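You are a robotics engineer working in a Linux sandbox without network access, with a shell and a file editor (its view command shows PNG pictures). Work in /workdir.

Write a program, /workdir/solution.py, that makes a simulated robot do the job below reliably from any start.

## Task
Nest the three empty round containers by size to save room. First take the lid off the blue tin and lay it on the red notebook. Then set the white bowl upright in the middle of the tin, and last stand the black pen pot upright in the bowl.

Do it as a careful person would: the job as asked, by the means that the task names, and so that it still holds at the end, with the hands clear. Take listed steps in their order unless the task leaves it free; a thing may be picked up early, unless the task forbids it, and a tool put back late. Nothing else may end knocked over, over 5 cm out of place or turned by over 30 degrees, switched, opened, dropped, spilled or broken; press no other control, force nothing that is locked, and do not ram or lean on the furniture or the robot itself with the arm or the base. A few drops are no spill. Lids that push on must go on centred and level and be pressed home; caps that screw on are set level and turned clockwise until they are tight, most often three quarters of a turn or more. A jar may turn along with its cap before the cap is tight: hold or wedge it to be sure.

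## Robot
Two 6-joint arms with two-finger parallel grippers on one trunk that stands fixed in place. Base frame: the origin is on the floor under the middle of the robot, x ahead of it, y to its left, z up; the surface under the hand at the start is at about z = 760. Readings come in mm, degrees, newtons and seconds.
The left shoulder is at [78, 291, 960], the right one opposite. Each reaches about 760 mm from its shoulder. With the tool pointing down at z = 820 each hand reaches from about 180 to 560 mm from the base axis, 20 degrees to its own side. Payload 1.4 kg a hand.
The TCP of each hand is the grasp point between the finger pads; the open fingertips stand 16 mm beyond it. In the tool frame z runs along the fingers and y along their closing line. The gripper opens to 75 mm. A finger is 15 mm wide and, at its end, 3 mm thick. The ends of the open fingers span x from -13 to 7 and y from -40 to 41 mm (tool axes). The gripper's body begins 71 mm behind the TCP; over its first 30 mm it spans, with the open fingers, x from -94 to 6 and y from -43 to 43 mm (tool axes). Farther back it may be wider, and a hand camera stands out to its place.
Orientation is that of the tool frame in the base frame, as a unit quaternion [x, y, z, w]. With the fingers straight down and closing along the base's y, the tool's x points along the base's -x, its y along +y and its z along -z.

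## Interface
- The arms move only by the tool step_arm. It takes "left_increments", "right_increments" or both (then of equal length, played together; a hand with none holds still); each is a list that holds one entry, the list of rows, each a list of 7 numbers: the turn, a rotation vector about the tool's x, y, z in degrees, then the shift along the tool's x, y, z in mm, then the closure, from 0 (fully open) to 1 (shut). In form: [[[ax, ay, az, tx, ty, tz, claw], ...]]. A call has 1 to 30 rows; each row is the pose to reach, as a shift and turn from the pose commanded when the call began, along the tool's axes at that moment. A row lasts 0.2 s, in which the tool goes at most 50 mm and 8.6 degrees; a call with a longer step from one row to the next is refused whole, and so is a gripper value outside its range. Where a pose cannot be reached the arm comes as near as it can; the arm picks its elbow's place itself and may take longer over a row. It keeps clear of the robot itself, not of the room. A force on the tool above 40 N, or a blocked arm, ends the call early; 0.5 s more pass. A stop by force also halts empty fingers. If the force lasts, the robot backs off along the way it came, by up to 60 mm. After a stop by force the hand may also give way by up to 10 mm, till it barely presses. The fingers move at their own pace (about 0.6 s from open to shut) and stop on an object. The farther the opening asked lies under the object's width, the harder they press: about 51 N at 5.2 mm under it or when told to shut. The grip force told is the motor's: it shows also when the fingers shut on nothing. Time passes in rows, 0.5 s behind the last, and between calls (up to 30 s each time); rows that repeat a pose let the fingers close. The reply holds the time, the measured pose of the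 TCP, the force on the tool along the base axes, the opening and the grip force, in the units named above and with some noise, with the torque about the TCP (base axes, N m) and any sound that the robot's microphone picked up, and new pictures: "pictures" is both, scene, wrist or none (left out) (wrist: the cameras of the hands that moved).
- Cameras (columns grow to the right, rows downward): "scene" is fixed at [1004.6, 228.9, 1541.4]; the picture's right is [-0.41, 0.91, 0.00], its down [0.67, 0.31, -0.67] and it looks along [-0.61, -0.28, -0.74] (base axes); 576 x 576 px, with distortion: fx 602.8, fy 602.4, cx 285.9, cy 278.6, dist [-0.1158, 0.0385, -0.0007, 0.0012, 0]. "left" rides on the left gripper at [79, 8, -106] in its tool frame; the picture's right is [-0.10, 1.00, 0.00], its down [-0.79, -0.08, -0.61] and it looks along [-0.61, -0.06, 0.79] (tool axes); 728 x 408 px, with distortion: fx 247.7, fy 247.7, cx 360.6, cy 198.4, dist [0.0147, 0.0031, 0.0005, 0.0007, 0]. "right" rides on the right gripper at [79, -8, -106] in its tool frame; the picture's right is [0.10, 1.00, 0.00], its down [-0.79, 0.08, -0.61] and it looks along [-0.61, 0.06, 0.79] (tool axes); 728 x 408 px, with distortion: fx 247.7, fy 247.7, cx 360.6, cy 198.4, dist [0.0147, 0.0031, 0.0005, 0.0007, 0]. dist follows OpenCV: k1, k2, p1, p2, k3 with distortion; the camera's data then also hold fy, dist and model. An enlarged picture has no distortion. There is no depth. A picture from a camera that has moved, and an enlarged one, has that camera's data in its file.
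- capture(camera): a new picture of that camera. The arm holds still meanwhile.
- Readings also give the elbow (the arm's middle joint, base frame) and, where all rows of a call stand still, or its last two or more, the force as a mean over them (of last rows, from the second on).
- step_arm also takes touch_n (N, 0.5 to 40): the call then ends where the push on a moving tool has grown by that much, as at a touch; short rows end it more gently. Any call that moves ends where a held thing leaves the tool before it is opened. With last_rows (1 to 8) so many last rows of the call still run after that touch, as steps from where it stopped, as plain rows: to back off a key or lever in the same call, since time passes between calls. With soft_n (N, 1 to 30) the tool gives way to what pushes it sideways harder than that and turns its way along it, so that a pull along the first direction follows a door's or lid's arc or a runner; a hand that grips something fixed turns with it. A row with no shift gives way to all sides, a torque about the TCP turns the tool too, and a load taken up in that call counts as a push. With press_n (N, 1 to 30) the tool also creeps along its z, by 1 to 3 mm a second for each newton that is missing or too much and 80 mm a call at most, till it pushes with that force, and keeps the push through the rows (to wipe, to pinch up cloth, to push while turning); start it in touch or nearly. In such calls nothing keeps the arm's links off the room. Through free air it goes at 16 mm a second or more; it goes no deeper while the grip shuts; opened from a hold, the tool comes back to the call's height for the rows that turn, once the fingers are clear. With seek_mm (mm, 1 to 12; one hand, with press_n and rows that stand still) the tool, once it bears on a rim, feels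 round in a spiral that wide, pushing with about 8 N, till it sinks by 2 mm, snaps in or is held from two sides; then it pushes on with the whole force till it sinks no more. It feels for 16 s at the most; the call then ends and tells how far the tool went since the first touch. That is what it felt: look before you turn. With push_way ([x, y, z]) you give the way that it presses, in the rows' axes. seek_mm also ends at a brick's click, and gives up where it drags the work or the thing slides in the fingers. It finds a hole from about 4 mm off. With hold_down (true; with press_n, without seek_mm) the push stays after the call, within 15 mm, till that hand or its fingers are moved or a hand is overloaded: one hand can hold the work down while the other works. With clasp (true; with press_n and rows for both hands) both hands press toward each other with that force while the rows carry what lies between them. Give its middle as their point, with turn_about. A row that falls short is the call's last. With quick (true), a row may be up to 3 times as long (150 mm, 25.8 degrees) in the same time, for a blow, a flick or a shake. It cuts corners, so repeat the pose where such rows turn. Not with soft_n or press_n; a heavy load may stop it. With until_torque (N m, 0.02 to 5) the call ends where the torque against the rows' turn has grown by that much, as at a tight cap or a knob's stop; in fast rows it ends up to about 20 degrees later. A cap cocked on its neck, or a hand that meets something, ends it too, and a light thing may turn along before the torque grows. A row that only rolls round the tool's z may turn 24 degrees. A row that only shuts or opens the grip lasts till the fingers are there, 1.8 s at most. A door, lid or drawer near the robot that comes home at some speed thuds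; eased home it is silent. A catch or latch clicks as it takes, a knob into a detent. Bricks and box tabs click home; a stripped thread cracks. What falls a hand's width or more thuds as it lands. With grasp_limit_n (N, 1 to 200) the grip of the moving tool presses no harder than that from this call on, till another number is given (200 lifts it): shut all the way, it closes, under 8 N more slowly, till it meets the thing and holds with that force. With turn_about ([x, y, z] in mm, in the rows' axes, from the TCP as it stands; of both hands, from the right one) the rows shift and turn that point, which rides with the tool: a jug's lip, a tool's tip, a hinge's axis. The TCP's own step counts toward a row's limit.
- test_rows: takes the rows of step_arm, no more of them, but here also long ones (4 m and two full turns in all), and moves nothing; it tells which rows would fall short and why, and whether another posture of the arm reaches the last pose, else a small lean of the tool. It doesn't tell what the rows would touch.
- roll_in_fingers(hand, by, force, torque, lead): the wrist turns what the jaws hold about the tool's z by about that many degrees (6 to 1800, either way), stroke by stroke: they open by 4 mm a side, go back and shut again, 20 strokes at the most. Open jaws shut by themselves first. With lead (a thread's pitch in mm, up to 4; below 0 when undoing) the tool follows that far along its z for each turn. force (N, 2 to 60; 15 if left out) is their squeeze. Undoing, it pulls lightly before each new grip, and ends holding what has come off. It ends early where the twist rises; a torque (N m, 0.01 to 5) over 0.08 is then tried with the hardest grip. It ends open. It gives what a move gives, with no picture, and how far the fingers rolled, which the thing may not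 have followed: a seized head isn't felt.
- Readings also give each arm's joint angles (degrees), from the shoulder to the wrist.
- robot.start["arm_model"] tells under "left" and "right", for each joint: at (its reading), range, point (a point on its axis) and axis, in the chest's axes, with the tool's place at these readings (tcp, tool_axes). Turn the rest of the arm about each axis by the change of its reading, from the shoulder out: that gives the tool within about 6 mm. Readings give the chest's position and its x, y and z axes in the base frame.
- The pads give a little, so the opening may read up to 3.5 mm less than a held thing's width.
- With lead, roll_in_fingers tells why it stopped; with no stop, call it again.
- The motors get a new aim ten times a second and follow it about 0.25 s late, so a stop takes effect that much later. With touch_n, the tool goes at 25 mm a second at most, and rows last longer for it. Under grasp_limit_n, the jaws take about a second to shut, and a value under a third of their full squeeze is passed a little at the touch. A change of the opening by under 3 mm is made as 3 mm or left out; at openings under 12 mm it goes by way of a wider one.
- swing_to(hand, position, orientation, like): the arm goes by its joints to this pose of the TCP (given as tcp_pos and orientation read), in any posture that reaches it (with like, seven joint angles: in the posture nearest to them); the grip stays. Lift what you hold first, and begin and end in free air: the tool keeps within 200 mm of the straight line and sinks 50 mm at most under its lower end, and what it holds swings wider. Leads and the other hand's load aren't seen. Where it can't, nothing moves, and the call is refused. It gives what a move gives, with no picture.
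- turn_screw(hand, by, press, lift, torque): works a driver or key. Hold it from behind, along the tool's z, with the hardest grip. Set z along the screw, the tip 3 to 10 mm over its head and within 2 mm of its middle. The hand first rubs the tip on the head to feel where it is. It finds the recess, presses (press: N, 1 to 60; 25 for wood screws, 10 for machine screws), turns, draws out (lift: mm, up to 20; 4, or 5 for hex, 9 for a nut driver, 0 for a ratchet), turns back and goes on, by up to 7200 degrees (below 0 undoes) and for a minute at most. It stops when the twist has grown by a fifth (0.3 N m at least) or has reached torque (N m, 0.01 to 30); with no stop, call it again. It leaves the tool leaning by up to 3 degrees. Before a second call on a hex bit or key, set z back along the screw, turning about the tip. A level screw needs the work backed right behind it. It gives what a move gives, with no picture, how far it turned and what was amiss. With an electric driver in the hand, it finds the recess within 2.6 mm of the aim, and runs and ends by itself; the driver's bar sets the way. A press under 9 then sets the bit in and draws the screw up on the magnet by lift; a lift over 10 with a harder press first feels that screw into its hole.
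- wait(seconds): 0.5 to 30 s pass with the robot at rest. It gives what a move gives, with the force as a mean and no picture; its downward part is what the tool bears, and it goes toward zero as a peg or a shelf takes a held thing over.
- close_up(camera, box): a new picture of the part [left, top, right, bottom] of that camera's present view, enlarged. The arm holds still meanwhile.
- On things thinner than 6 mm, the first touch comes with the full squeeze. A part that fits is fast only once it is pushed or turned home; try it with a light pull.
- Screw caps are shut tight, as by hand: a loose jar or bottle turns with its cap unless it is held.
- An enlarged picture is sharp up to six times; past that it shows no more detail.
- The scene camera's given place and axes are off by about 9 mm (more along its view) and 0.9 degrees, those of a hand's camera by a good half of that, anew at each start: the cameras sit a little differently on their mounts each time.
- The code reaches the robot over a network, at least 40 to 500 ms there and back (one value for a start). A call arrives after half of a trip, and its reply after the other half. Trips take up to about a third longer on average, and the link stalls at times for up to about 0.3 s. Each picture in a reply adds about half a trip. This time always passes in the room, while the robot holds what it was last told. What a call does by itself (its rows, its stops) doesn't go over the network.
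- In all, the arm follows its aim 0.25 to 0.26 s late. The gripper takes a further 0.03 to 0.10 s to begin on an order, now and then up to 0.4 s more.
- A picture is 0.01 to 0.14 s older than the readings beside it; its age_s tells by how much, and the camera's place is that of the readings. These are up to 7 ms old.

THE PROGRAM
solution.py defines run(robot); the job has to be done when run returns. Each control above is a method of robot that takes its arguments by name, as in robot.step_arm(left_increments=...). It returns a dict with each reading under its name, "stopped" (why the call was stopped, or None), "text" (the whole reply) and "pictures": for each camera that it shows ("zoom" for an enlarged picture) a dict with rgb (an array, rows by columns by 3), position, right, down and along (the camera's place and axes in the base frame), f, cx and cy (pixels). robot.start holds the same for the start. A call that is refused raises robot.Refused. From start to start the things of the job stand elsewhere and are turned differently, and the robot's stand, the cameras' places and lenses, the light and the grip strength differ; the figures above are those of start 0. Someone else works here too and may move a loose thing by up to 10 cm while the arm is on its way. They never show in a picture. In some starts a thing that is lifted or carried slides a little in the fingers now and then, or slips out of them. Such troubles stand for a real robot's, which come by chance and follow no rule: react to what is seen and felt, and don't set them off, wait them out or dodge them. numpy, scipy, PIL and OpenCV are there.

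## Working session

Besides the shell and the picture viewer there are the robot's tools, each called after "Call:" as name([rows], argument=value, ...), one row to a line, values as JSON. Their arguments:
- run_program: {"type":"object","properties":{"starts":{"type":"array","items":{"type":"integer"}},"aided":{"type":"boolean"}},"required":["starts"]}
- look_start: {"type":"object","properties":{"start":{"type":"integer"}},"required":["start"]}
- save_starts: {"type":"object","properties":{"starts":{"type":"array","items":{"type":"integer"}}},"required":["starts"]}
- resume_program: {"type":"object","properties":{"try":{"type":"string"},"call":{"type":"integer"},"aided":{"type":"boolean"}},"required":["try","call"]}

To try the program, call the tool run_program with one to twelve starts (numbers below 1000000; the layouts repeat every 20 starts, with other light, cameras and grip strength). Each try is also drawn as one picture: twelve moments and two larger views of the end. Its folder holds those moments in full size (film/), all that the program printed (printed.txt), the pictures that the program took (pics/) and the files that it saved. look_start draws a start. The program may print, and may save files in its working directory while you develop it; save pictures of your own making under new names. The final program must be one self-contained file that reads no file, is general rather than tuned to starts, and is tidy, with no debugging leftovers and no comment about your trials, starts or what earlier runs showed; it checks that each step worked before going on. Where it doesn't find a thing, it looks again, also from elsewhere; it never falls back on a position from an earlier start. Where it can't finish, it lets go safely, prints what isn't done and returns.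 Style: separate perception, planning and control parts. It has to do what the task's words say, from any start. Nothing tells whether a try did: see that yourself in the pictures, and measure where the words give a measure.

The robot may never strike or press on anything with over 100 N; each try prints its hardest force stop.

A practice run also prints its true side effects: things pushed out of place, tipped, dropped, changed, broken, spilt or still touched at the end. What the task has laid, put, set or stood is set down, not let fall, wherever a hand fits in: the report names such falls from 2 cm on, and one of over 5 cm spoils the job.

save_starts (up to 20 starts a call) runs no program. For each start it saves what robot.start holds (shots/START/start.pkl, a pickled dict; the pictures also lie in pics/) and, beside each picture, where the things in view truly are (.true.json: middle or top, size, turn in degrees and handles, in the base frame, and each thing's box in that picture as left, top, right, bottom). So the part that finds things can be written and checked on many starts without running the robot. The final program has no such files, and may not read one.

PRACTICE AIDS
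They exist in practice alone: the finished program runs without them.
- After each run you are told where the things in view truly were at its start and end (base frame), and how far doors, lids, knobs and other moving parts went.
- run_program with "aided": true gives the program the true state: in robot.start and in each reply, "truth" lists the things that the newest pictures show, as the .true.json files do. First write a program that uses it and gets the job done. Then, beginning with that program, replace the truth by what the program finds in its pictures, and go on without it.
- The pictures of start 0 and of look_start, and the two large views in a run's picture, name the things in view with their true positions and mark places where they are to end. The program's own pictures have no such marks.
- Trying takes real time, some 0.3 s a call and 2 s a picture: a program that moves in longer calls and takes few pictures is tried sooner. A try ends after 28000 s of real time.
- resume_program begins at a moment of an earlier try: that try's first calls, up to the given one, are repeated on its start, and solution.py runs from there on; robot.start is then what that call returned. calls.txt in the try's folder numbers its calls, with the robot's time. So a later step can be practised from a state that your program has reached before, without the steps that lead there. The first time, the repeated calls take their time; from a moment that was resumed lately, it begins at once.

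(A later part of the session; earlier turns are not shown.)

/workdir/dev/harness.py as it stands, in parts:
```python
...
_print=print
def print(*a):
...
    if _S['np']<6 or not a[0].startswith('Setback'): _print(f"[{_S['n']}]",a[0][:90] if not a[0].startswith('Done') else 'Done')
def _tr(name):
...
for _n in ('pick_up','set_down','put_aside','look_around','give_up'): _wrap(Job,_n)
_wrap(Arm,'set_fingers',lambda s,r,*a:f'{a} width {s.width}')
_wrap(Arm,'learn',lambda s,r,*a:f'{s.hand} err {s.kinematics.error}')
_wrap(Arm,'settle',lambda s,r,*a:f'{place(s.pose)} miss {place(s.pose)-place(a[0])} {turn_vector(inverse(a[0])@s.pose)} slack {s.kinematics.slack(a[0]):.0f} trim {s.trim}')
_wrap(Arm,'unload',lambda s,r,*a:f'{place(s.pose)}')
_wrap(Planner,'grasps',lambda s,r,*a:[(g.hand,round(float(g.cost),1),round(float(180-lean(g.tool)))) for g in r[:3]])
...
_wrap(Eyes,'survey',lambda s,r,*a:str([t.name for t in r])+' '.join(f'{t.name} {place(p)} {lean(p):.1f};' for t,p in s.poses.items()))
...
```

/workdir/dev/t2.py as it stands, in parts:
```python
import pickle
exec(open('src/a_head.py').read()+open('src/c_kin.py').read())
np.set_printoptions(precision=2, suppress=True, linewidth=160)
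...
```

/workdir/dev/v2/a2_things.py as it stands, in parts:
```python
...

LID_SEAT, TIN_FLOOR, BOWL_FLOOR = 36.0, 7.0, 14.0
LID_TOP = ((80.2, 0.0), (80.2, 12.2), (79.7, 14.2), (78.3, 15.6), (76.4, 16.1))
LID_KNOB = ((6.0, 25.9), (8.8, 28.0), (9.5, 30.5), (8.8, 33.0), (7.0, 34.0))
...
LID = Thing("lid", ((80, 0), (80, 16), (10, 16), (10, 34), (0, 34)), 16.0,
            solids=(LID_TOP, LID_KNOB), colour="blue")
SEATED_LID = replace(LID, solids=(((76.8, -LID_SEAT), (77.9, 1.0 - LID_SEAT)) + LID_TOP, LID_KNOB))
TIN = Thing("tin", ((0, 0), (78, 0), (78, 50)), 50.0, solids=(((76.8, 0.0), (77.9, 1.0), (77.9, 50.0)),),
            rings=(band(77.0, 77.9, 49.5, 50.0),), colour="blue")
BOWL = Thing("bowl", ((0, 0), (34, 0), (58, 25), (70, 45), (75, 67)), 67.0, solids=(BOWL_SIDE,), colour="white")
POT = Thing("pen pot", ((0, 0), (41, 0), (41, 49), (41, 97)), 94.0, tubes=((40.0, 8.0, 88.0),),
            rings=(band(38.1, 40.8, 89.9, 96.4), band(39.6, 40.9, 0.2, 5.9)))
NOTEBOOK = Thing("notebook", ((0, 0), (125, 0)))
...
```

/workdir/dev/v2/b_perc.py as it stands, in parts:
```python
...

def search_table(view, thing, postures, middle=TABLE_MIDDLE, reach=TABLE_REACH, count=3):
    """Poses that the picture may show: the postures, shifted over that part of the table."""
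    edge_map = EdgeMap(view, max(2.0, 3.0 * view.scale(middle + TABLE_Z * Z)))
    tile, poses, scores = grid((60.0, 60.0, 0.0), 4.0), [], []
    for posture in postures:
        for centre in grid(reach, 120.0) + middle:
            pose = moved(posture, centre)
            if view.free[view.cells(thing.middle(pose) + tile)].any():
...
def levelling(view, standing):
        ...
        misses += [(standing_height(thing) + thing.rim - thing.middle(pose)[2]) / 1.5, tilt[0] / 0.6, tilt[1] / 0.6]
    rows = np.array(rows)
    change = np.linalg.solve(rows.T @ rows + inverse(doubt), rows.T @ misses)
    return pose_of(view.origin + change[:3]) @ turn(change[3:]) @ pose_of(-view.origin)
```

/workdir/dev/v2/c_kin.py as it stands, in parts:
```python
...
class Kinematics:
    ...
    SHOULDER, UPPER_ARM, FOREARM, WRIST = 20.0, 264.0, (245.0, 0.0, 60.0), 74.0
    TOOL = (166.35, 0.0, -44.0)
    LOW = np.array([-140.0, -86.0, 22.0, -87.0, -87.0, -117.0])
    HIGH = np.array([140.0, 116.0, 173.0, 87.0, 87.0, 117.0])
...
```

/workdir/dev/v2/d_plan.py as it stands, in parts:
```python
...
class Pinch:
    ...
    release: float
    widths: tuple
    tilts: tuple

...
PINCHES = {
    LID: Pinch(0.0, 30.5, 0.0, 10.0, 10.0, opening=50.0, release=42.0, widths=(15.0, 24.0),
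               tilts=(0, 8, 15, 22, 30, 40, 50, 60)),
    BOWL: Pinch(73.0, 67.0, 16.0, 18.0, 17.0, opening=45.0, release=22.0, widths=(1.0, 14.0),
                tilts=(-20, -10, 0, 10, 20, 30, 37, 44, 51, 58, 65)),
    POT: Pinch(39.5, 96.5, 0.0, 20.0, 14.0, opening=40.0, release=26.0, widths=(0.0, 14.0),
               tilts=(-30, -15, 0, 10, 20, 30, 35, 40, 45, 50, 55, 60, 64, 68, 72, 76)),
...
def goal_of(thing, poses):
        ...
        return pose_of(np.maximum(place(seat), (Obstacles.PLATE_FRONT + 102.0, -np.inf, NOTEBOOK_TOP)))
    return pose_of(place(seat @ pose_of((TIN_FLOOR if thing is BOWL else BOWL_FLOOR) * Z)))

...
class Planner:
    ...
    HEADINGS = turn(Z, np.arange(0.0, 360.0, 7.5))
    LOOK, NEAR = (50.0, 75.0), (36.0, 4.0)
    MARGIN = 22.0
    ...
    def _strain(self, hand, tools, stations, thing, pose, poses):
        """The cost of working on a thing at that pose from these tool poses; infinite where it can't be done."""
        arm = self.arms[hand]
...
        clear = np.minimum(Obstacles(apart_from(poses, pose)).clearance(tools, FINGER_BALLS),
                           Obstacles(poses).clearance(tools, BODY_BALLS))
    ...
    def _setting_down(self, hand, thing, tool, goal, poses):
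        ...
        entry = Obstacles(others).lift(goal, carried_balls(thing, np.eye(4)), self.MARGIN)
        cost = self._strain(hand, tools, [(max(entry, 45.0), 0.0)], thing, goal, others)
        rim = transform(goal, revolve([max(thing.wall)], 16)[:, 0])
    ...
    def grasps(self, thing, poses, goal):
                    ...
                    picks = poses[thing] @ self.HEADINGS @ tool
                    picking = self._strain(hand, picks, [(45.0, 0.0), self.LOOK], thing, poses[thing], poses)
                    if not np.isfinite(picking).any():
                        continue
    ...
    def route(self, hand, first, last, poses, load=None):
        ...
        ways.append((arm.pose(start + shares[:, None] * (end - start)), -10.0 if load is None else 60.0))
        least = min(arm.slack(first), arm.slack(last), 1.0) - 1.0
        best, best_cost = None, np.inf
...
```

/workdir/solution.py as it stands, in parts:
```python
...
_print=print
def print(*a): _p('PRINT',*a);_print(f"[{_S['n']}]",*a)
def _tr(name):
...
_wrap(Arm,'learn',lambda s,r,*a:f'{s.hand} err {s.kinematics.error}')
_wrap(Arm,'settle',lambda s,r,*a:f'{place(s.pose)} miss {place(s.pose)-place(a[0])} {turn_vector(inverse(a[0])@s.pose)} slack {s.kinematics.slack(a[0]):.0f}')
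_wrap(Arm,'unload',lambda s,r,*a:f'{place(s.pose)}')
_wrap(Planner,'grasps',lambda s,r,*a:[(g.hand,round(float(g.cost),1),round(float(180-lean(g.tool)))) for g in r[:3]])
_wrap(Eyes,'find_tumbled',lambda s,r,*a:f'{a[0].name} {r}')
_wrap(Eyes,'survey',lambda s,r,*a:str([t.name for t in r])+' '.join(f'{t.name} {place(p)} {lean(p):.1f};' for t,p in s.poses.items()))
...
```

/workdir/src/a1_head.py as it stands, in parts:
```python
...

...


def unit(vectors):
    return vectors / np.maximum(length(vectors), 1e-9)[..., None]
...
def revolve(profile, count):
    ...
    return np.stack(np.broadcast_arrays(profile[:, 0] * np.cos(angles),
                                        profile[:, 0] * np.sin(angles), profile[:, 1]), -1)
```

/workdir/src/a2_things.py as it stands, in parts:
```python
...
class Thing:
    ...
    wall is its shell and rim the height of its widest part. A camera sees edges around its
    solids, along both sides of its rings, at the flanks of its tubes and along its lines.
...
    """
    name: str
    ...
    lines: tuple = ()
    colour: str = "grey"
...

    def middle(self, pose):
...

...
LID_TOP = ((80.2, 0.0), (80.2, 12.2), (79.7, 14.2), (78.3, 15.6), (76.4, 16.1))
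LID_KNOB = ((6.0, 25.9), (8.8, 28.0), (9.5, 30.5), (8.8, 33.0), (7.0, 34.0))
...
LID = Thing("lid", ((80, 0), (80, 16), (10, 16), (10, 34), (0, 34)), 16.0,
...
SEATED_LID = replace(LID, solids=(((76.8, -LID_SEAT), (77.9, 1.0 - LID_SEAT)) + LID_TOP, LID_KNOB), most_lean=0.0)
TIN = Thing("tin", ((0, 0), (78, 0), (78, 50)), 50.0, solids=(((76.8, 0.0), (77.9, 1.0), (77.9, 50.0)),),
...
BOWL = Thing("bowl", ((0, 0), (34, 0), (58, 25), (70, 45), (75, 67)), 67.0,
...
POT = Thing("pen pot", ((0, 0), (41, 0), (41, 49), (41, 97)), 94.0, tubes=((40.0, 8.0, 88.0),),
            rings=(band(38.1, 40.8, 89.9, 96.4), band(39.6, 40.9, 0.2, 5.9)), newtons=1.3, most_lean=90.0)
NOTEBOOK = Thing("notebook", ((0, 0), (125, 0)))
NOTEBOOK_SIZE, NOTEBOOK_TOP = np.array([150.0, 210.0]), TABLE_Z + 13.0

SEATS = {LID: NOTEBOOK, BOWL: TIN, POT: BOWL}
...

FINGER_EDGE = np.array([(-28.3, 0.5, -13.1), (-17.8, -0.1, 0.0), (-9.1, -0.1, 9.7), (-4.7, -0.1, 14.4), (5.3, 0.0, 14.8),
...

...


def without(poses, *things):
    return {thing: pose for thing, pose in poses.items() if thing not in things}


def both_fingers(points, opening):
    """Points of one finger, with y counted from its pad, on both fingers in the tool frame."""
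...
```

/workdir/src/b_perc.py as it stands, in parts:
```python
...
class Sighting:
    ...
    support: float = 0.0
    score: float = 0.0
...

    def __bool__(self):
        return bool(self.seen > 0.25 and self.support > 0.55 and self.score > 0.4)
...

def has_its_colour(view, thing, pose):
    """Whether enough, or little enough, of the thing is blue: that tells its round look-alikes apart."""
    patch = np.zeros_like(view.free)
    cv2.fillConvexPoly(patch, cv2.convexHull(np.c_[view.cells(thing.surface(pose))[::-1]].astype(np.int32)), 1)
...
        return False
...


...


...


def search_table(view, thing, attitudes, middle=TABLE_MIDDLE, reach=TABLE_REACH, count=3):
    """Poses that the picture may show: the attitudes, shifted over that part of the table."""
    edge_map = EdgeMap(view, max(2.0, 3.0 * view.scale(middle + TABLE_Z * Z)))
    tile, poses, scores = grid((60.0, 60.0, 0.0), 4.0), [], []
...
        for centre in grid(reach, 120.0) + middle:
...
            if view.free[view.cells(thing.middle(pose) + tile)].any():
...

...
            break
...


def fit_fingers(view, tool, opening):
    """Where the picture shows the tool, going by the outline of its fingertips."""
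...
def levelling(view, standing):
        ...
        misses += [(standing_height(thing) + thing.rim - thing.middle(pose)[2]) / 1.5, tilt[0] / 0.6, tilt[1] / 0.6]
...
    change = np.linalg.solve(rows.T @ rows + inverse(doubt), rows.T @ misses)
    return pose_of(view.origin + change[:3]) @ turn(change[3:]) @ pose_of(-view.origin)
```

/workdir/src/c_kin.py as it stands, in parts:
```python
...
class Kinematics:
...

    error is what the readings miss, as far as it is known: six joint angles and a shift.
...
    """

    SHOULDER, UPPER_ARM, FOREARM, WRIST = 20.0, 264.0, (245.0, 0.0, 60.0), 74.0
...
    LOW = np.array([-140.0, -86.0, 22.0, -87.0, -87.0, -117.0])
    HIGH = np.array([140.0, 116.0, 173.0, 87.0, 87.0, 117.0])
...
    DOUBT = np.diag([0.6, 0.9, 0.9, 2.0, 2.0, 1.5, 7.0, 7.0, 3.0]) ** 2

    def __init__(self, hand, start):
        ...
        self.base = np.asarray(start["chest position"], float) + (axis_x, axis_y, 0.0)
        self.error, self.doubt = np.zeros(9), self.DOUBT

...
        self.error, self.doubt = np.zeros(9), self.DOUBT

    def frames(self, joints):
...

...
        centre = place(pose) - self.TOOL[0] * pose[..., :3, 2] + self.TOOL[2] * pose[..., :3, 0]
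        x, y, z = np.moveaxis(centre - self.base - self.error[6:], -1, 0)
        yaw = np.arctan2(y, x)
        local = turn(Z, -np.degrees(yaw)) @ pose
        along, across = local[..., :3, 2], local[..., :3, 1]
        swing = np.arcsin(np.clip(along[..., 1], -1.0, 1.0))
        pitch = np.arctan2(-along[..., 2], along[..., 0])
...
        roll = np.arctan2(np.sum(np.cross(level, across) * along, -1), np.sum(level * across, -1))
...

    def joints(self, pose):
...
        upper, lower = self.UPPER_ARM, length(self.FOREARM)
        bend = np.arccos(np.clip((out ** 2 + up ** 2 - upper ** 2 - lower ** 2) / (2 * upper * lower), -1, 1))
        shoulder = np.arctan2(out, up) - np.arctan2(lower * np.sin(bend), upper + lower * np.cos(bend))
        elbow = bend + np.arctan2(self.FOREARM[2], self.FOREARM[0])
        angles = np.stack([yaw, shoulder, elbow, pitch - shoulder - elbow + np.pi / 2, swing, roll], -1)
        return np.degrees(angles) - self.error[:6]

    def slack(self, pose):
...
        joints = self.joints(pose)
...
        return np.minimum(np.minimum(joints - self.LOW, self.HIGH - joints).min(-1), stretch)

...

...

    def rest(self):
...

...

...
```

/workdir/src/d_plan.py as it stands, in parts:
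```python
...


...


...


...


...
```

```bash
cd /workdir && mkdir -p dev/v2 && cp src/*.py dev/v2/ && python3 - <<'EOF'
def sub(path, old, new, count=1):
    s=open(path).read(); assert old in s, (path, old); open(path,'w').write(s.replace(old,new,count))
def between(path, a, b, new):
    s=open(path).read(); i=s.index(a); j=s.index(b,i) if b else len(s); open(path,'w').write(s[:i]+new+s[j:])

# ---------------- things
sub('src/a1_head.py',"profile[:, 1]), -1)\n\n","profile[:, 1]), -1)\n")
sub('src/a1_head.py','''def unit(vectors):''','''def level_distance(first, second):
    return length((place(first) - place(second))[..., :2])


def unit(vectors):''')
p='src/a2_things.py'
sub(p,'''    solids, along both sides of its rings, at the flanks of its tubes and along its lines.
''','''    solids, along both sides of its rings, at the flanks of its tubes and along its lines.
    Fallen, it may lean by up to most_lean.
''')
sub(p,'''    colour: str = "grey"
''','''    colour: str = "grey"
    newtons: float = 0.0
    most_lean: float = 0.0
''')
sub(p,'solids=(LID_TOP, LID_KNOB), colour="blue")','solids=(LID_TOP, LID_KNOB), colour="blue", newtons=0.65, most_lean=45.0)')
sub(p,'+ LID_TOP, LID_KNOB))','+ LID_TOP, LID_KNOB), most_lean=0.0)')
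sub(p,'67.0, solids=(BOWL_SIDE,), colour="white")','67.0,\n             solids=(BOWL_SIDE,), colour="white", newtons=3.5, most_lean=60.0)')
sub(p,'band(39.6, 40.9, 0.2, 5.9)))','band(39.6, 40.9, 0.2, 5.9)), newtons=1.3, most_lean=90.0)')
sub(p,'LID_SEAT, TIN_FLOOR, BOWL_FLOOR = 36.0, 7.0, 14.0\n','LID_SEAT = 36.0\n')
sub(p,'''TABLE_Z + 13.0
''','''TABLE_Z + 13.0

SEATS = {LID: NOTEBOOK, BOWL: TIN, POT: BOWL}
SEAT_HEIGHTS = {LID: 0.0, BOWL: 7.0, POT: 14.0}
''')
sub(p,'''def both_fingers''','''def is_over_its_seat(thing, pose, poses):
    seat = SEATS.get(thing)
    return seat in poses and level_distance(pose, poses[seat]) < (85.0 if thing is LID else 45.0)


def without(poses, *things):
    return {thing: pose for thing, pose in poses.items() if thing not in things}


def both_fingers''')

# ---------------- perception
p='src/b_perc.py'
sub(p,'''    score: float = 0.0

''','''    score: float = 0.0
    stands: bool = False

''')
between(p,'def has_its_colour','def search_table','''def has_its_colour(view, thing, pose):
    """Whether enough, or little enough, of the thing is blue: that tells its round look-alikes apart."""
    patch = np.zeros_like(view.free)
    cv2.fillConvexPoly(patch, cv2.convexHull(np.c_[view.cells(thing.surface(pose))[::-1]].astype(np.int32)), 1)
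    blueness = -view.lab[(patch & view.free) > 0][:, 2]
    if len(blueness) == 0:
        return False
    if thing.colour == "blue":
        return np.percentile(blueness, 95) > (14.0 if thing is TIN else 30.0)
    return np.percentile(blueness, 70) < 32.0


def stood_on(floor, view, thing, sighting, leeway):
    """The sighting slid along the line of sight onto the floor, if the thing all but stands there."""
    sight = thing.middle(sighting.pose) - view.origin
    slide = sight * (floor - place(sighting.pose)[2]) / min(sight[2], -1.0)
    if length(slide) > 18.0 * leeway or lean(sighting.pose) > 10.0:
        return sighting
    pose = moved(sighting.pose, slide)
    if lean(pose) < 3.0 * leeway:
        pose = pose_of(thing.middle(pose) - thing.rim * Z)
    return replace(sighting, pose=pose, stands=True)


def postures(thing, tilts):
    """The thing leaning by those angles every way round, with its lowest point on the table."""
    poses = [turn(Z, heading) @ turn(X, tilt) for tilt in tilts
             for heading in np.linspace(0, 360, int(22 * np.sin(np.radians(tilt))) + 1, endpoint=False)]
    return [moved(pose, (*-thing.middle(pose)[:2], standing_height(thing) - thing.surface(pose)[:, 2].min()))
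            for pose in poses]


''')
sub(p,'def search_table(view, thing, postures, middle','def search_table(view, thing, attitudes, middle')
sub(p,'"""Poses that the picture may show: the postures, shifted','"""Poses that the picture may show: the attitudes, shifted')
sub(p,'''    for posture in postures:
        for centre in grid(reach, 120.0) + middle:
            pose = moved(posture, centre)''','''    for attitude in attitudes:
        for centre in grid(reach, 120.0) + middle:
            pose = moved(attitude, centre)''')
sub(p,'''def fit_fingers''','''def locate_held(view, thing, tool, hold):
    """Find a thing in the hand, which may have turned between the finger pads."""
    sightings = []
    for angle in (0.0, 12.0, -12.0, 24.0, -24.0):
        sightings.append(locate(view, thing, tool @ turn(Y, angle) @ hold, (4.0, 4.0, 5.0)))
        if sightings[-1] and sightings[-1].support > 0.7:
            break
    return max(sightings, key=lambda sighting: sighting.merit)


def fit_fingers''')
sub(p,"    rows = np.array(rows)\n    change = np.linalg.solve(rows.T @ rows + inverse(doubt), rows.T @ misses)","    rows = np.reshape(rows, (-1, 6))\n    change = np.linalg.solve(rows.T @ rows + inverse(doubt), rows.T @ misses)")

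# ---------------- kinematics
p='src/c_kin.py'
between(p,'    def joints(self, pose):','    def rest(self):','''    def _wrist(self, pose):
        """The yaw, the wrist's pitch, yaw and roll, and how far out and up the forearm has to end."""
        centre = place(pose) - self.TOOL[0] * pose[..., :3, 2] + self.TOOL[2] * pose[..., :3, 0]
        x, y, z = np.moveaxis(centre - self.base - self.error[6:], -1, 0)
        yaw = np.arctan2(y, x)
        local = turn(Z, -np.degrees(yaw)) @ pose
        along, across = local[..., :3, 2], local[..., :3, 1]
        swing = np.arcsin(np.clip(along[..., 1], -1.0, 1.0))
        pitch = np.arctan2(-along[..., 2], along[..., 0])
        level = np.stack([-np.sin(swing) * np.cos(pitch), np.cos(swing), np.sin(swing) * np.sin(pitch)], -1)
        roll = np.arctan2(np.sum(np.cross(level, across) * along, -1), np.sum(level * across, -1))
        return (yaw, pitch, swing, roll,
                np.hypot(x, y) - self.SHOULDER - self.WRIST * np.cos(pitch), z + self.WRIST * np.sin(pitch))

    def joints(self, pose):
        """The elbow-up solution; a pose out of reach gives a straight elbow."""
        yaw, pitch, swing, roll, out, up = self._wrist(pose)
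        upper, lower = self.UPPER_ARM, length(self.FOREARM)
        bend = np.arccos(np.clip((out ** 2 + up ** 2 - upper ** 2 - lower ** 2) / (2 * upper * lower), -1, 1))
        shoulder = np.arctan2(out, up) - np.arctan2(lower * np.sin(bend), upper + lower * np.cos(bend))
        elbow = bend + np.arctan2(self.FOREARM[2], self.FOREARM[0])
        angles = np.stack([yaw, shoulder, elbow, pitch - shoulder - elbow + np.pi / 2, swing, roll], -1)
        return np.degrees(angles) - self.error[:6]

    def slack(self, pose):
        """How many degrees the tightest joint stays off its limit; 1.5 mm of reach count as one."""
        joints = self.joints(pose)
        stretch = (self.SPAN - np.hypot(*self._wrist(pose)[4:])) / 1.5
        return np.minimum(np.minimum(joints - self.LOW, self.HIGH - joints).min(-1), stretch)

    def drawn_in(self, pose):
        """The pose, drawn level toward the shoulder as far as it takes to reach it."""
        yaw, _, _, _, out, up = self._wrist(pose)
        beyond = np.maximum(out - np.sqrt(np.maximum((self.SPAN - 1.0) ** 2 - up ** 2, 0.0)), 0.0)
        return moved(pose, -beyond[..., None] * turn(Z, np.degrees(yaw))[..., :3, 0])

    def sag(self, joints, newtons, point):
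        """How far a weight at that point of the tool frame bends each joint."""
        heights = transform(self.pose(joints + np.eye(7, 6)), point[None])[:, 0, 2]
        return -self.COMPLIANCE * newtons * np.degrees(heights[:6] - heights[6]) / 1000.0

''')
sub(p,"    TOOL = (166.35, 0.0, -44.0)\n","    TOOL, SPAN = (166.35, 0.0, -44.0), 514.0\n")
sub(p,"    DOUBT =","    COMPLIANCE = np.array([0.5, 0.5, 0.6, 5.7, 5.2, 4.8])\n    DOUBT =")
sub(p,'''        self.error, self.doubt = np.zeros(9), self.DOUBT
''','''        self.error, self.doubt = np.zeros(9), self.DOUBT

    def forget(self):
        self.error, self.doubt = np.zeros(9), self.DOUBT
''')
sub(p,"    error is what the readings miss, as far as it is known: six joint angles and a shift.\n","    error is what the readings miss, as far as it is known: six joint angles and a shift.\n    doubt is its covariance. The compliance of the joints is in degrees to the newton metre.\n")
between(p,'    def learn(',None,'''    def learn(self, joints, thing, relative, pose, noise, afresh):
        """Kalman update by a thing that has the known pose and is posed so relative to the tool."""
        def miss(error):
            self.error = error
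            here = self.pose(joints) @ relative
            return np.r_[thing.middle(here) - thing.middle(pose), np.degrees(here[:3, 2] - pose[:3, 2])]

        error, doubt = self.error, self.DOUBT if afresh else self.doubt + 0.01 * self.DOUBT
        missing = miss(error)
        slopes = np.stack([10 * (miss(error + 0.1 * step) - missing) for step in np.eye(9)], -1)
        gain = doubt @ slopes.T @ inverse(slopes @ doubt @ slopes.T + noise)
        self.error, self.doubt = error - gain @ missing, doubt - gain @ slopes @ doubt


''')

# ---------------- planning
p='src/d_plan.py'
sub(p,"    widths: tuple\n","")
sub(p," widths=(15.0, 24.0),","");sub(p," widths=(1.0, 14.0),","");sub(p," widths=(0.0, 14.0),","")
sub(p,"SEATS = {LID: NOTEBOOK, BOWL: TIN, POT: BOWL}\n","")
between(p,'    return pose_of(place(seat @','def standing_off','''    return pose_of(place(seat) + SEAT_HEIGHTS[thing] * Z)


def is_in_place(thing, poses):
    pose, goal = poses[thing], goal_of(thing, poses)
    return (level_distance(pose, goal) < (30.0 if thing is LID else 10.0)
            and abs(place(pose)[2] - place(goal)[2]) < 7.0 and lean(pose) < 6.0)


def apart_from(poses, pose):
    """The things other than those that stand at that pose, or under it."""
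    return {thing: other for thing, other in poses.items() if level_distance(other, pose) > 45.0}


def spare_spots(thing, poses, ground):
    """Free places for the thing, first those that are near and lie among points known to be on the table."""
    points = np.vstack([grid(TABLE_REACH, 25.0) + TABLE_MIDDLE, ground]) * (1.0, 1.0, 0.0) + TABLE_Z * Z
    points = points[Obstacles(without(poses, thing)).gaps(points)[:, :-1].min(1) > max(thing.wall)[0] + 15.0]
    hull = cv2.convexHull(np.float32(ground)[:, :2].copy())
    outside = np.array([max(-cv2.pointPolygonTest(hull, (float(x), float(y)), True), 0.0) for x, y, _ in points])
    return pose_of(points[np.argsort(length(points - place(poses[thing])) + 12.0 * outside)[:25]])


''')
sub(p,"LOOK, NEAR = (50.0, 75.0), (36.0, 4.0)","LOOK, NEAR = (32.0, 85.0), (36.0, 4.0)")
sub(p,'''        slack = arm.slack(np.stack([tools] + [standing_off(tools, *station, pose[:3, 2]) for station in stations])).min(0)
''','''        slack = arm.slack(np.stack([tools] + stations)).min(0)
''')
sub(p,'"""The cost of working on a thing at that pose from these tool poses; infinite where it can\'t be done."""','"""The cost of working from these tool poses, by way of the stations; infinite where it can\'t be done."""')
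sub(p,"[(max(entry, 45.0), 0.0)], thing, goal, others)","[moved(tools, max(entry, 45.0) * Z)], thing, goal, others)")
sub(p,'''                    picking = self._strain(hand, picks, [(45.0, 0.0), self.LOOK], thing, poses[thing], poses)
''','''                    stations = [standing_off(picks, *station, poses[thing][:3, 2]) for station in (self.LOOK, self.NEAR)]
                    picking = self._strain(hand, picks, stations + [moved(picks, 30.0 * Z)], thing, poses[thing], poses)
''')
between(p,'        for way, cost in ways:',None,'''        for way, cost in ways:
            run = np.r_[0.0, np.cumsum(np.maximum(length(np.diff(place(way), axis=0)), 2.0))]
            ramp, low = 0.8 * np.maximum(np.abs(run[:, None] - run) - 15.0, 0.0), way
            for _ in range(3):
                way = arm.drawn_in(moved(way, (obstacles.lift(way, balls, self.MARGIN) - ramp).max(1).clip(0.0)[:, None] * Z))
            detour = length(place(way) - place(low))
            cost += detour.mean() + 5.0 * level_distance(way, low).max()
            sound = (arm.slack(way).min() >= least and np.abs(np.diff(arm.joints(way), axis=0)).max() < 25.0
                     and detour.max() < 250.0 and obstacles.lift(way, balls, self.MARGIN / 2).max() < 3.0)
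            if sound and cost < best_cost:
                best, best_cost = way, cost
        return best
''')
sub(p,"least = min(arm.slack(first), arm.slack(last), 1.0) - 1.0","least = min(arm.slack(first), arm.slack(last), 0.5) - 1.5")
EOF
cat > src/e_ctrl.py <<'EOF'


# ======================================================================================
# Control
# ======================================================================================

class Arm:
    """Moves one arm along poses, making up for the sag and the friction of its soft joints."""

    FRICTION = np.array([0.16, 0.52, 0.4, 0.3, 0.28, 0.26])
    FULL_OPENING = 75.0
    ROWS = 28

    def __init__(self, robot, kinematics):
        self.robot, self.kinematics, self.hand = robot, kinematics, kinematics.hand
        self.nominal = Kinematics(self.hand, robot.start)
        self._read(robot.start)
        self.aim, self.opening = self.reading, self.width
        self.way = np.zeros(6)
        self.bear()

    @property
    def pose(self):
        """Where the tool truly is, as far as that is known."""
        return self.kinematics.pose(self.joints)

    @property
    def holds_something(self):
        return self.opening == 0.0 and 1.0 < self.width < 26.0

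    def bear(self, newtons=0.0, point=np.zeros(3)):
        """From now on, reckon with that weight at that point of the tool frame."""
        self.burden, self.trim = (newtons, point), np.zeros(6)

    def _read(self, reply):
        self.reply = reply
        self.reading = pose_of(reply[f"{self.hand}_tcp_pos"],
                               Rotation.from_quat(reply[f"{self.hand}_orientation"]).as_matrix())
        self.joints = self.nominal.joints(self.reading)
        self.width = float(reply[f"{self.hand}_gripper_width"])

    def _aim_for(self, joints):
        """The pose to command for the joints to come to those angles."""
        return self.nominal.pose(joints + self.trim + self.way * self.FRICTION - self.nominal.sag(joints, *self.burden))

    def _paced(self, aims):
        """The same aims, with more between them where a step would be too long for one row."""
        paced, before = [], self.aim
        for aim in aims:
            step = inverse(before) @ aim
            count = int(max(length(place(step)) / 46.0, length(turn_vector(step)) / 8.0)) + 1
            paced += list(blend(before, aim, np.arange(1, count + 1) / count))
            before = aim
        return paced

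    def _send(self, aims):
        aims = self._paced(aims)
        closure = float(np.clip(1.0 - self.opening / self.FULL_OPENING, 0.0, 1.0))
        for part in np.array_split(aims, (len(aims) - 1) // self.ROWS + 1):
            steps = inverse(self.aim) @ part
            rows = np.c_[turn_vector(steps), place(steps), np.full(len(steps), closure)].tolist()
            try:
                self._read(self.robot.step_arm(**{f"{self.hand}_increments": [rows]}))
            except self.robot.Refused as refusal:
                raise Setback(f"a move of the {self.hand} arm was refused: {refusal}") from refusal
            self.aim = part[-1]
            if self.reply["stopped"] or length(place(self.reading) - place(self.aim)) > 45.0:
                reason = self.reply["stopped"] or "it fell short"
                self._take_up_again()
                raise Setback(f"the {self.hand} arm stopped: {reason}")

    def _take_up_again(self):
        """After a stop the commanded pose is unknown: command the pose that was read."""
        self.bear(*self.burden if self.holds_something else ())
        self.way = np.zeros(6)
        self.aim = self._aim_for(self.joints)
        try:
            self._read(self.robot.swing_to(
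                hand=self.hand, position=place(self.aim).tolist(),
                orientation=Rotation.from_matrix(self.aim[:3, :3]).as_quat().tolist(),
                like=list(self.reply[f"{self.hand}_joint angles"])))
        except self.robot.Refused:
            self.aim = self.reading

    def _play(self, poses, trim):
        joints = np.vstack([self.joints, self.kinematics.joints(self.kinematics.drawn_in(poses))])
        aims = []
        for before, after in zip(joints[:-1], joints[1:]):
            self.way = np.clip(self.way + (after - before) / 0.12, -1.0, 1.0)
            aims.append(self._aim_for(after))
        self._send(aims + aims[-1:])
        if trim:
            self.trim = np.clip(self.trim + 0.7 * (joints[-1] - self.joints), -1.2, 1.2)

    def follow(self, poses, speed=30.0, trim=True):
        """Go through the poses, easing in and out; speed is the longest step of a row."""
        poses = np.concatenate([self.pose[None], np.reshape(poses, (-1, 4, 4))])
        steps = inverse(poses[:-1]) @ poses[1:]
        effort = np.maximum(length(place(steps)), 5.5 * length(turn_vector(steps))) / speed
        run = np.r_[0.0, np.cumsum(effort + 1e-6)]
        calls = int(run[-1] * np.pi / 2 / (self.ROWS - 4)) + 1
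        rows = int(run[-1] * np.pi / 2 / calls) + 2
        eased = (1 - np.cos(np.pi * np.arange(1, rows + 1) / rows)) / 2
        for call in range(calls):
            at = np.interp((call + eased) / calls * run[-1], run, np.arange(len(run)))
            index = np.minimum(at.astype(int), len(steps) - 1)
            self._play(np.array([blend(poses[i], poses[i + 1], share) for i, share in zip(index, at - index)]), trim)

    def settle(self, pose, speed=10.0, within=1.0):
        """Go to the pose and correct what the readings say is still missing."""
        pose = self.kinematics.drawn_in(pose)
        for _ in range(5):
            self.follow(pose, speed)
            miss = inverse(pose) @ self.pose
            if length(place(miss)) < within and length(turn_vector(miss)) < 0.6 * within:
                break

    def set_fingers(self, opening):
        self.opening = opening
        self._send([self.aim] * 4)

    def unload(self):
        """Let the load sink onto what is under it, so that nothing springs when the fingers open."""
        self.bear()
        self.way = np.zeros(6)
        for _ in range(4):
            before = self.reading
            self._send(blend(self.aim, before, [0.3, 0.7, 1.0, 1.0]))
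            if length(place(self.reading) - place(before)) < 1.5:
                break

    def learn(self, thing, relative, known, noise, afresh=False):
        """Take in that a thing, seen so relative to the tool, has the known pose."""
        self.kinematics.learn(self.joints, thing, relative, known, noise, afresh)
EOF
cat > src/b_z_eyes.py <<'EOF'


class Eyes:
    """Takes the pictures and keeps track of where the things are."""

    STANDING, LOOSE, UNSURE = (8.0, 3.0, 1.0), (9.0, 9.0, 4.0), (14.0, 14.0, 3.5)
    PALM = np.array([(x, y, z) for x in (7.0, -94.0) for y in (-50.0, 50.0) for z in (-65.0, -100.0)])

    def __init__(self, robot, arms):
        self.robot, self.arms = robot, arms
        self.poses, self.mounts = {}, {}
        self.correction, self.levelled = np.eye(4), False
        for arm in arms.values():
            self._calibrate(arm, robot.start["pictures"][arm.hand])

    def _calibrate(self, arm, picture):
        """Learn from the fingertips how the hand's camera sits on its mount."""
        sighting = fit_fingers(View(picture), arm.reading, arm.width)
        if sighting.support > 0.8:
            self.mounts[arm.hand] = inverse(arm.reading) @ sighting.pose

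    def wrist(self, arm):
        picture = self.robot.capture(camera=arm.hand)["pictures"][arm.hand]
        if arm.hand not in self.mounts and arm.width > 35.0:
            self._calibrate(arm, picture)
        view = View(picture, arm.pose @ inverse(arm.reading @ self.mounts.get(arm.hand, np.eye(4))))
        for part in (*both_fingers(np.vstack([FINGER_EDGE, FINGER_BASE]), arm.width), self.PALM):
            view.hide_hull(transform(arm.pose, part), 7)
        view.things = self.poses
        return view

    def _scene_camera(self):
        return View(self.robot.start["pictures"]["scene"], self.correction)

    def scene(self, around=None, border=30.0):
        """The scene camera's view, enlarged around the points if there are any."""
        if around is None:
            picture = self.robot.capture(camera="scene")["pictures"]["scene"]
        else:
            picture = self.robot.close_up(camera="scene", box=self._scene_camera().box(around, border))["pictures"]["zoom"]
        view = View(picture, self.correction)
        for arm in self.arms.values():
            view.hide_balls(*arm_balls(arm.kinematics, arm.pose))
        view.things = self.poses
        return view

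    def looks(self, thing):
        """The shape to look for: while the lid is on the tin, the two show one outline."""
        seated = LID not in self.poses or length(place(self.poses[LID]) - place(self.poses[TIN]) - LID_SEAT * Z) < 5.0
        return SEATED_LID if seated and thing in (LID, TIN) else thing

    def _known(self, shape):
        return self.poses.get(LID if shape is SEATED_LID else shape)

    def _note(self, shape, pose):
        if shape is SEATED_LID:
            self.poses[TIN] = pose @ pose_of(-LID_SEAT * Z)
        self.poses[LID if shape is SEATED_LID else shape] = pose

    def _level(self, shapes):
        """Correct the scene camera's pose by the things that it shows standing on the table."""
        standing = {shape: self._known(shape) for shape in shapes if lean(self._known(shape)) < 5.0}
        self.correction, self.levelled = levelling(self._scene_camera(), standing), True
        for shape in shapes:
            sighting = Sighting(self.correction @ self._known(shape))
            self._note(shape, stood_on(standing_height(shape), self._scene_camera(), shape, sighting, 1.0).pose)

    def _see(self, shape, guess, spread, view=None, leeway=1.0):
        """The shape near the guess, in the view or else in an enlarged one of the scene."""
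        view = view or self.scene(shape.surface(guess))
        sighting = locate(view, shape, guess, spread)
        if not sighting or lean(sighting.pose) > shape.most_lean + 12.0 or not has_its_colour(view, shape, sighting.pose):
            return Sighting(guess)
        if not self.levelled:
            return sighting
        on_seat = is_over_its_seat(shape, sighting.pose, self.poses)
        floor = place(self.poses[SEATS[shape]])[2] + SEAT_HEIGHTS[shape] if on_seat else standing_height(shape)
        return stood_on(floor, view, shape, sighting, leeway)

    def _leaning(self, shape):
        """The likeliest pose of the shape if it leans on something near where it was last."""
        middle = shape.middle(self.poses[shape]) * (1.0, 1.0, 0.0)
        view = self.scene(np.array([middle + (TABLE_Z + 45.0) * Z]), 190.0)
        attitudes = [moved(pose, 15.0 * Z) for pose in postures(shape, np.arange(0.0, shape.most_lean + 1.0, 15.0))]
        sightings = [fit(view, shape, guess, guess, (20.0, 20.0, 10.0), 20.0)
                     for guess in search_table(view, shape, attitudes, middle, (0.0, 0.0, 0.0), 10)]
        sightings = [sighting for sighting in sightings if lean(sighting.pose) < shape.most_lean + 12.0]
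        return [sighting.pose for sighting in sorted(sightings, key=lambda sighting: sighting.merit)[-2:]]

    def confirm(self, shape, spread=LOOSE, view=None):
        """Whether the scene camera shows the shape standing where it was."""
        if shape is NOTEBOOK or self._known(shape) is None:
            return False
        sighting = self._see(shape, self._known(shape), spread, view)
        if sighting.stands:
            self._note(shape, sighting.pose)
        return sighting.stands

    def search(self, shape, view, enlarge=True):
        """Whether the shape is anywhere on the table; enlarge takes a closer look at each guess."""
        if shape is NOTEBOOK:
            pose = locate_notebook(view, self.poses.get(NOTEBOOK))
        else:
            guesses = search_table(view, shape, postures(shape, [0.0]))
            if shape in self.poses and shape.most_lean == 90.0:
                guesses += search_table(view, shape, postures(shape, [90.0]), count=4)
            if shape in self.poses and shape.most_lean > 0.0 and enlarge:
                guesses += [self.poses[shape]] + self._leaning(shape)
            sightings = [self._see(shape, guess, self.UNSURE, *(() if enlarge else (view, 3.0))) for guess in guesses]
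            best = max(sightings, key=lambda sighting: sighting.merit, default=None)
            pose = best.pose if best else None
        if pose is not None:
            self._note(shape, pose)
        return pose is not None

    def survey(self, things):
        """Look for the things, first where they were; returns the shapes that the scene camera doesn't show."""
        shapes = list(dict.fromkeys(self.looks(thing) for thing in things if thing is not NOTEBOOK))
        missing = [shape for shape in shapes if not self.confirm(shape)]
        view = self.scene()
        missing = [shape for shape in missing if not self.search(shape, view)]
        if not self.levelled:
            self._level([shape for shape in shapes if shape not in missing])
            view = self.scene()
        return missing + [NOTEBOOK] * (not self.search(NOTEBOOK, view))
EOF
cat > src/f_job.py <<'EOF'


@dataclass
class Load:
    """A thing in a hand; hold is its pose in the tool frame."""
    thing: Thing
    arm: Arm
    hold: np.ndarray
    setbacks: int = 0

    @property
    def pose(self):
        return self.arm.pose @ self.hold

    def upright_at(self, position):
        """The tool's pose that has the thing upright at that position."""
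        return pose_of(position, aligned(self.pose, Z)[:3, :3]) @ inverse(self.hold)


class Job:
    """Puts each thing in its place in turn, looking before and after every move that matters."""

    ROUNDS = 20
    THINGS = (LID, TIN, BOWL, POT, NOTEBOOK)

    def __init__(self, robot):
        self.planner = Planner(robot.start)
        self.arms = {hand: Arm(robot, self.planner.arms[hand]) for hand in HANDS}
        self.eyes = Eyes(robot, self.arms)
        self.poses, self.ground = self.eyes.poses, []
        self.load, self.missing = None, []

    def run(self):
        for _ in range(self.ROUNDS):
            try:
                if self.advance():
                    print("Done: the lid lies on the notebook, the bowl stands in the tin and the pen pot in the bowl.")
                    return
            except Setback as setback:
                print(f"Setback: {setback}.")
        self.give_up()

    def undone(self):
        return [thing for thing, seat in SEATS.items() if self.eyes.looks(thing) in self.missing
                or thing not in self.poses or seat not in self.poses or not is_in_place(thing, self.poses)]

    def advance(self):
        """Do the next step, or go on with the one that was cut short; tells whether all is done."""
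        if self.load is not None:
            self.load.setbacks += 1
            self.watch_load()
            self.eyes.survey([thing for thing in self.THINGS if thing is not self.load.thing])
            if self.load.setbacks > 2:
                self.put_aside()
        if self.load is None:
            self.look_around()
            if not self.undone():
                return True
            thing = self.undone()[0]
            if self.eyes.looks(thing) in self.missing or len(self.poses) < len(self.THINGS):
                raise Setback(f"the {self.missing[0].name} is not to be seen")
            if thing is BOWL and is_over_its_seat(POT, self.poses[POT], self.poses):
                self.pick_up(POT, spare_spots(POT, self.poses, self.ground)[0])
                self.put_aside()
                return False
            self.pick_up(thing, goal_of(thing, self.poses))
        self.set_down(goal_of(self.load.thing, self.poses), SEATS[self.load.thing])
        return False

    def give_up(self):
        for action in (self.put_aside, self.lower_and_let_go, self.look_around):
            try:
                action()
            except Setback as setback:
                print(f"Setback: {setback}.")
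        for thing in self.undone():
            print(f"Not done: the {thing.name} is not in its place at the {SEATS[thing].name}.")

    def travel(self, arm, tool):
        way = self.planner.route(arm.hand, arm.pose, tool, self.poses)
        if way is None:
            raise Setback(f"the {arm.hand} arm finds no way")
        arm.follow(way, 40.0)

    def clear_hands(self):
        for arm in self.arms.values():
            if length(place(arm.kinematics.rest()) - place(arm.pose)) > 40.0:
                arm.opening = arm.opening or 35.0
                self.travel(arm, arm.kinematics.rest())

    def look_around(self):
        """With the hands clear, find every thing; the hands' cameras help where the scene camera fails."""
        self.clear_hands()
        self.missing = self.eyes.survey(self.THINGS)
        for arm in self.arms.values():
            for outlook in arm.kinematics.outlooks():
                if self.missing:
                    self.travel(arm, outlook)
                    view = self.eyes.wrist(arm)
                    self.missing = [shape for shape in self.missing if not self.eyes.search(shape, view, False)]
            self.clear_hands()
        self.ground += [place(pose) for pose in self.poses.values()]

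    def sight(self, arm, thing, spread, within):
        """Find the thing in the hand's camera, and learn from that where the hand truly is."""
        shape, known, view = self.eyes.looks(thing), self.poses[thing], self.eyes.wrist(arm)
        sighting = locate(view, shape, known, spread)
        if not sighting or length(shape.middle(sighting.pose) - shape.middle(known)) > within:
            raise Setback(f"the {thing.name} is not where it was")
        arm.learn(shape, inverse(arm.pose) @ sighting.pose, known, view.noise(place(known)), afresh=True)

    def pick_up(self, thing, goal):
        """Take the thing with a grasp that also serves for setting it down at the goal."""
        pose = self.poses[thing]
        grasps = self.planner.grasps(thing, self.poses, goal)
        if not grasps:
            raise Setback(f"no hand can take the {thing.name} to its place")
        arm, tool = self.arms[grasps[0].hand], pose @ grasps[0].tool
        look, near = (standing_off(tool, *station, pose[:3, 2]) for station in (Planner.LOOK, Planner.NEAR))
        arm.opening = PINCHES[thing].opening
        self.travel(arm, look)
        stand_by = arm.joints
        try:
            self.sight(arm, thing, Eyes.UNSURE, 45.0)
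            arm.settle(near, 20.0, 2.5)
            stand_by = arm.joints
            self.sight(arm, thing, (4.0, 4.0, 1.5), 14.0)
            arm.settle(tool, 8.0, 2.0)
            self.sight(arm, thing, (3.0, 3.0, 1.2), 9.0)
            arm.settle(tool, 5.0, 1.5)
            arm.set_fingers(0.0)
            if not arm.holds_something:
                raise Setback(f"the fingers missed the {thing.name}")
        except Setback:
            arm.set_fingers(PINCHES[thing].opening)
            arm.follow(arm.kinematics.pose(stand_by), 10.0)
            arm.kinematics.forget()
            raise
        self.load = Load(thing, arm, inverse(arm.pose) @ pose)
        arm.bear(thing.newtons, place(self.load.hold @ pose_of(0.45 * thing.rim * Z)))
        arm.settle(moved(arm.pose, 25.0 * Z), 8.0, 5.0)
        self.watch_load()

    def watch_load(self, seat=None):
        """Measure how the thing sits in the hand and where it is; tells whether it was seen against its seat."""
        load, arm, thing = self.load, self.load.arm, self.load.thing
        self.poses[thing] = load.pose
        if not arm.holds_something:
            self.load = None
            arm.bear()
            raise Setback(f"the {thing.name} is no longer in the hand")
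        tool, wrist = arm.pose, self.eyes.wrist(arm)
        close = locate_held(wrist, thing, tool, load.hold)
        if close:
            load.hold = inverse(tool) @ close.pose
        around = [thing.surface(load.pose)] + ([seat.surface(self.poses[seat])] if seat in (TIN, BOWL) else [])
        scene = self.eyes.scene(np.vstack(around))
        far = locate(scene, thing, load.pose, (7.0, 7.0, 3.0)) or locate(scene, thing, load.pose, Eyes.UNSURE)
        if far:
            surprise = length(np.cross(place(far.pose) - place(load.pose), scene.axes[2])) > 12.0
            arm.learn(thing, load.hold, far.pose, scene.noise(place(far.pose)), afresh=surprise)
        self.poses[thing] = load.pose
        if seat is NOTEBOOK:
            self.eyes.search(NOTEBOOK, self.eyes.scene())
        if seat in (None, NOTEBOOK):
            return bool(close or far)
        from_afar = self.eyes.confirm(seat, Eyes.STANDING, scene) and bool(far)
        known, wrist.things = self.poses[seat], {**self.poses, thing: tool @ load.hold}
        below = locate(wrist, seat, tool @ inverse(arm.pose) @ known, (3.0, 3.0, 1.0) if from_afar else Eyes.LOOSE)
        if below:
            arm.learn(seat, inverse(tool) @ below.pose, known, 6.0 * wrist.noise(place(known)), afresh=not from_afar)
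            self.poses[thing] = load.pose
        return from_afar or bool(below)

    def set_down(self, goal, seat=None):
        """Carry the load to the goal, which follows its seat, and lower it in stages."""
        load, arm, thing = self.load, self.load.arm, self.load.thing
        way = self.planner.carry(arm.hand, thing, load.hold, arm.pose, goal, self.poses)
        if way is None:
            raise Setback(f"the {thing.name} can't be carried to its place")
        arm.follow(way, 25.0)
        seen = seat is None
        for height in (25.0, 8.0, -1.5):
            seen |= self.watch_load(seat)
            before, goal = goal, goal if seat is None else goal_of(thing, self.poses)
            if not seen or level_distance(goal, before) > 20.0:
                raise Setback(f"the {seat.name} is not where it was")
            over = load.upright_at((*place(goal)[:2], place(load.pose)[2]))
            if length(place(over) - place(arm.pose)) > 3.0:
                arm.settle(over, 8.0, 2.0)
            if height > 0:
                arm.settle(load.upright_at(place(goal) + height * Z), 10.0, 1.5)
            else:
                arm.follow(load.upright_at(place(goal) + height * Z), 3.0, trim=False)
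        self.watch_load()
        if level_distance(load.pose, goal) > (10.0 if seat in (TIN, BOWL) else 25.0) or place(load.pose)[2] > place(goal)[2] + 9.0:
            raise Setback(f"the {thing.name} did not come to its place")
        self.let_go()

    def let_go(self):
        load, arm = self.load, self.load.arm
        arm.unload()
        self.poses[load.thing], self.load = load.pose, None
        arm.set_fingers(PINCHES[load.thing].release)
        arm.follow(standing_off(arm.pose, 40.0, 0.0), 10.0)

    def put_aside(self):
        """Set the load down on a free part of the table that the hand can reach."""
        load = self.load
        if load is not None:
            for spot in spare_spots(load.thing, self.poses, self.ground):
                if self.planner.carry(load.arm.hand, load.thing, load.hold, load.arm.pose, spot, self.poses) is not None:
                    return self.set_down(spot)
            raise Setback(f"there is no place for the {load.thing.name}")

    def lower_and_let_go(self):
        """Put the load down on whatever is under it."""
        load = self.load
        if load is not None:
            floor = moved(load.arm.pose, -300.0 * Z)
            rise = Obstacles(without(self.poses, load.thing)).lift(floor, carried_balls(load.thing, load.hold), -2.0)
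            load.arm.follow(moved(floor, rise * Z), 4.0, trim=False)
            self.let_go()


def run(robot):
    Job(robot).run()
EOF
python3 - <<'EOF'
s=open('/workdir/dev/harness.py').read()
s=s.replace("_wrap(Eyes,'find_tumbled',lambda s,r,*a:f'{a[0].name} {r}')","_wrap(Eyes,'search',lambda s,r,*a:f'{a[0].name} {r}')")
s=s.replace("f'{a} width {s.width}'","f'{a} width {s.width}'").replace("slack {s.kinematics.slack(a[0]):.0f}')","slack {s.kinematics.slack(a[0]):.0f} trim {s.trim}')")
s=s.replace("def print(*a): _p('PRINT',*a);_print(f\"[{_S['n']}]\",*a)","def print(*a):\n    _p('PRINT',*a);_S['np']=_S.get('np',0)+1\n    if _S['np']<6 or not a[0].startswith('Setback'): _print(f\"[{_S['n']}]\",a[0][:90] if not a[0].startswith('Done') else 'Done')")
open('/workdir/dev/harness.py','w').write(s)
EOF
ls src; LC_ALL=C ls src; cat dev/t3.py; grep -n "width" runs/008_start7/trace.txt | head; python3 - <<'EOF'
import pickle
for e in pickle.load(open('/workdir/runs/008_start7/log.pkl','rb')):
    if e[0]=='step' and 66<=e[1]<=69: print(e[1],e[3]['right_gripper_width'])
EOF
```

```text
a1_head.py
a2_things.py
b_perc.py
b_z_eyes.py
c_kin.py
d_plan.py
e_ctrl.py
f_job.py
a1_head.py
a2_things.py
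b_perc.py
b_z_eyes.py
c_kin.py
d_plan.py
e_ctrl.py
f_job.py
exec(open('dev/common.py').read())
for s in range(20):
    st=start(s);P=Planner(st);poses={k:tpose(st,k) for k in (LID,TIN,BOWL,POT)};poses[NOTEBOOK]=moved(tpose(st,NOTEBOOK),13*Z);out=f'{s:2d}';t0=time.time()
    for k in SEATS:
        goal=goal_of(k,poses);G=P.grasps(k,poses,goal)
        if not G: out+=f' {k.name} NONE';poses[k]=goal;continue
        g=G[0];tool=poses[k]@g.tool;a=P.arms[g.hand]
        w0=P.route(g.hand,a.rest(),standing_off(tool,*P.LOOK),poses)
        w=P.carry(g.hand,k,inverse(g.tool),moved(tool,28*Z),goal,poses);poses[k]=goal
        if w is None or w0 is None: out+=f' {k.name} NOWAY {w0 is None}';continue
        z=place(w@inverse(g.tool))[:,2]-760;end=moved(w[-1],(place(goal)[2]-760-z[-1])*Z)
        w2=P.route(g.hand,moved(end,45*Z),a.rest(),poses)
        rim=transform(goal, revolve([max(k.wall)], 16)[:, 0])
        out+=f' | {g.hand[0]} c{g.cost:4.1f} t{180-lean(g.tool):2.0f} sl{a.slack(tool):2.0f}/{a.slack(end):2.0f} z{z.max():3.0f}/{z[-1]:3.0f} hid{P._hidden(g.hand,end,rim):.1f}{" NOBACK" if w2 is None else ""}'
    print(out,f'{time.time()-t0:.1f}s')
19:[21 40s]   set_fingers (0.0,) width 20.0
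41:[43 73s]   set_fingers (42.0,) width 42.0
59:[62 109s]   set_fingers (0.0,) width 8.8
68:[69 121s]   set_fingers (35.0,) width 35.0
88:[91 164s]   set_fingers (0.0,) width 4.2
116:[113 201s]   set_fingers (22.0,) width 22.2
134:[135 244s]   set_fingers (0.0,) width 4.5
162:[155 280s]   set_fingers (26.0,) width 26.5
67 0.0
69 35.0
```

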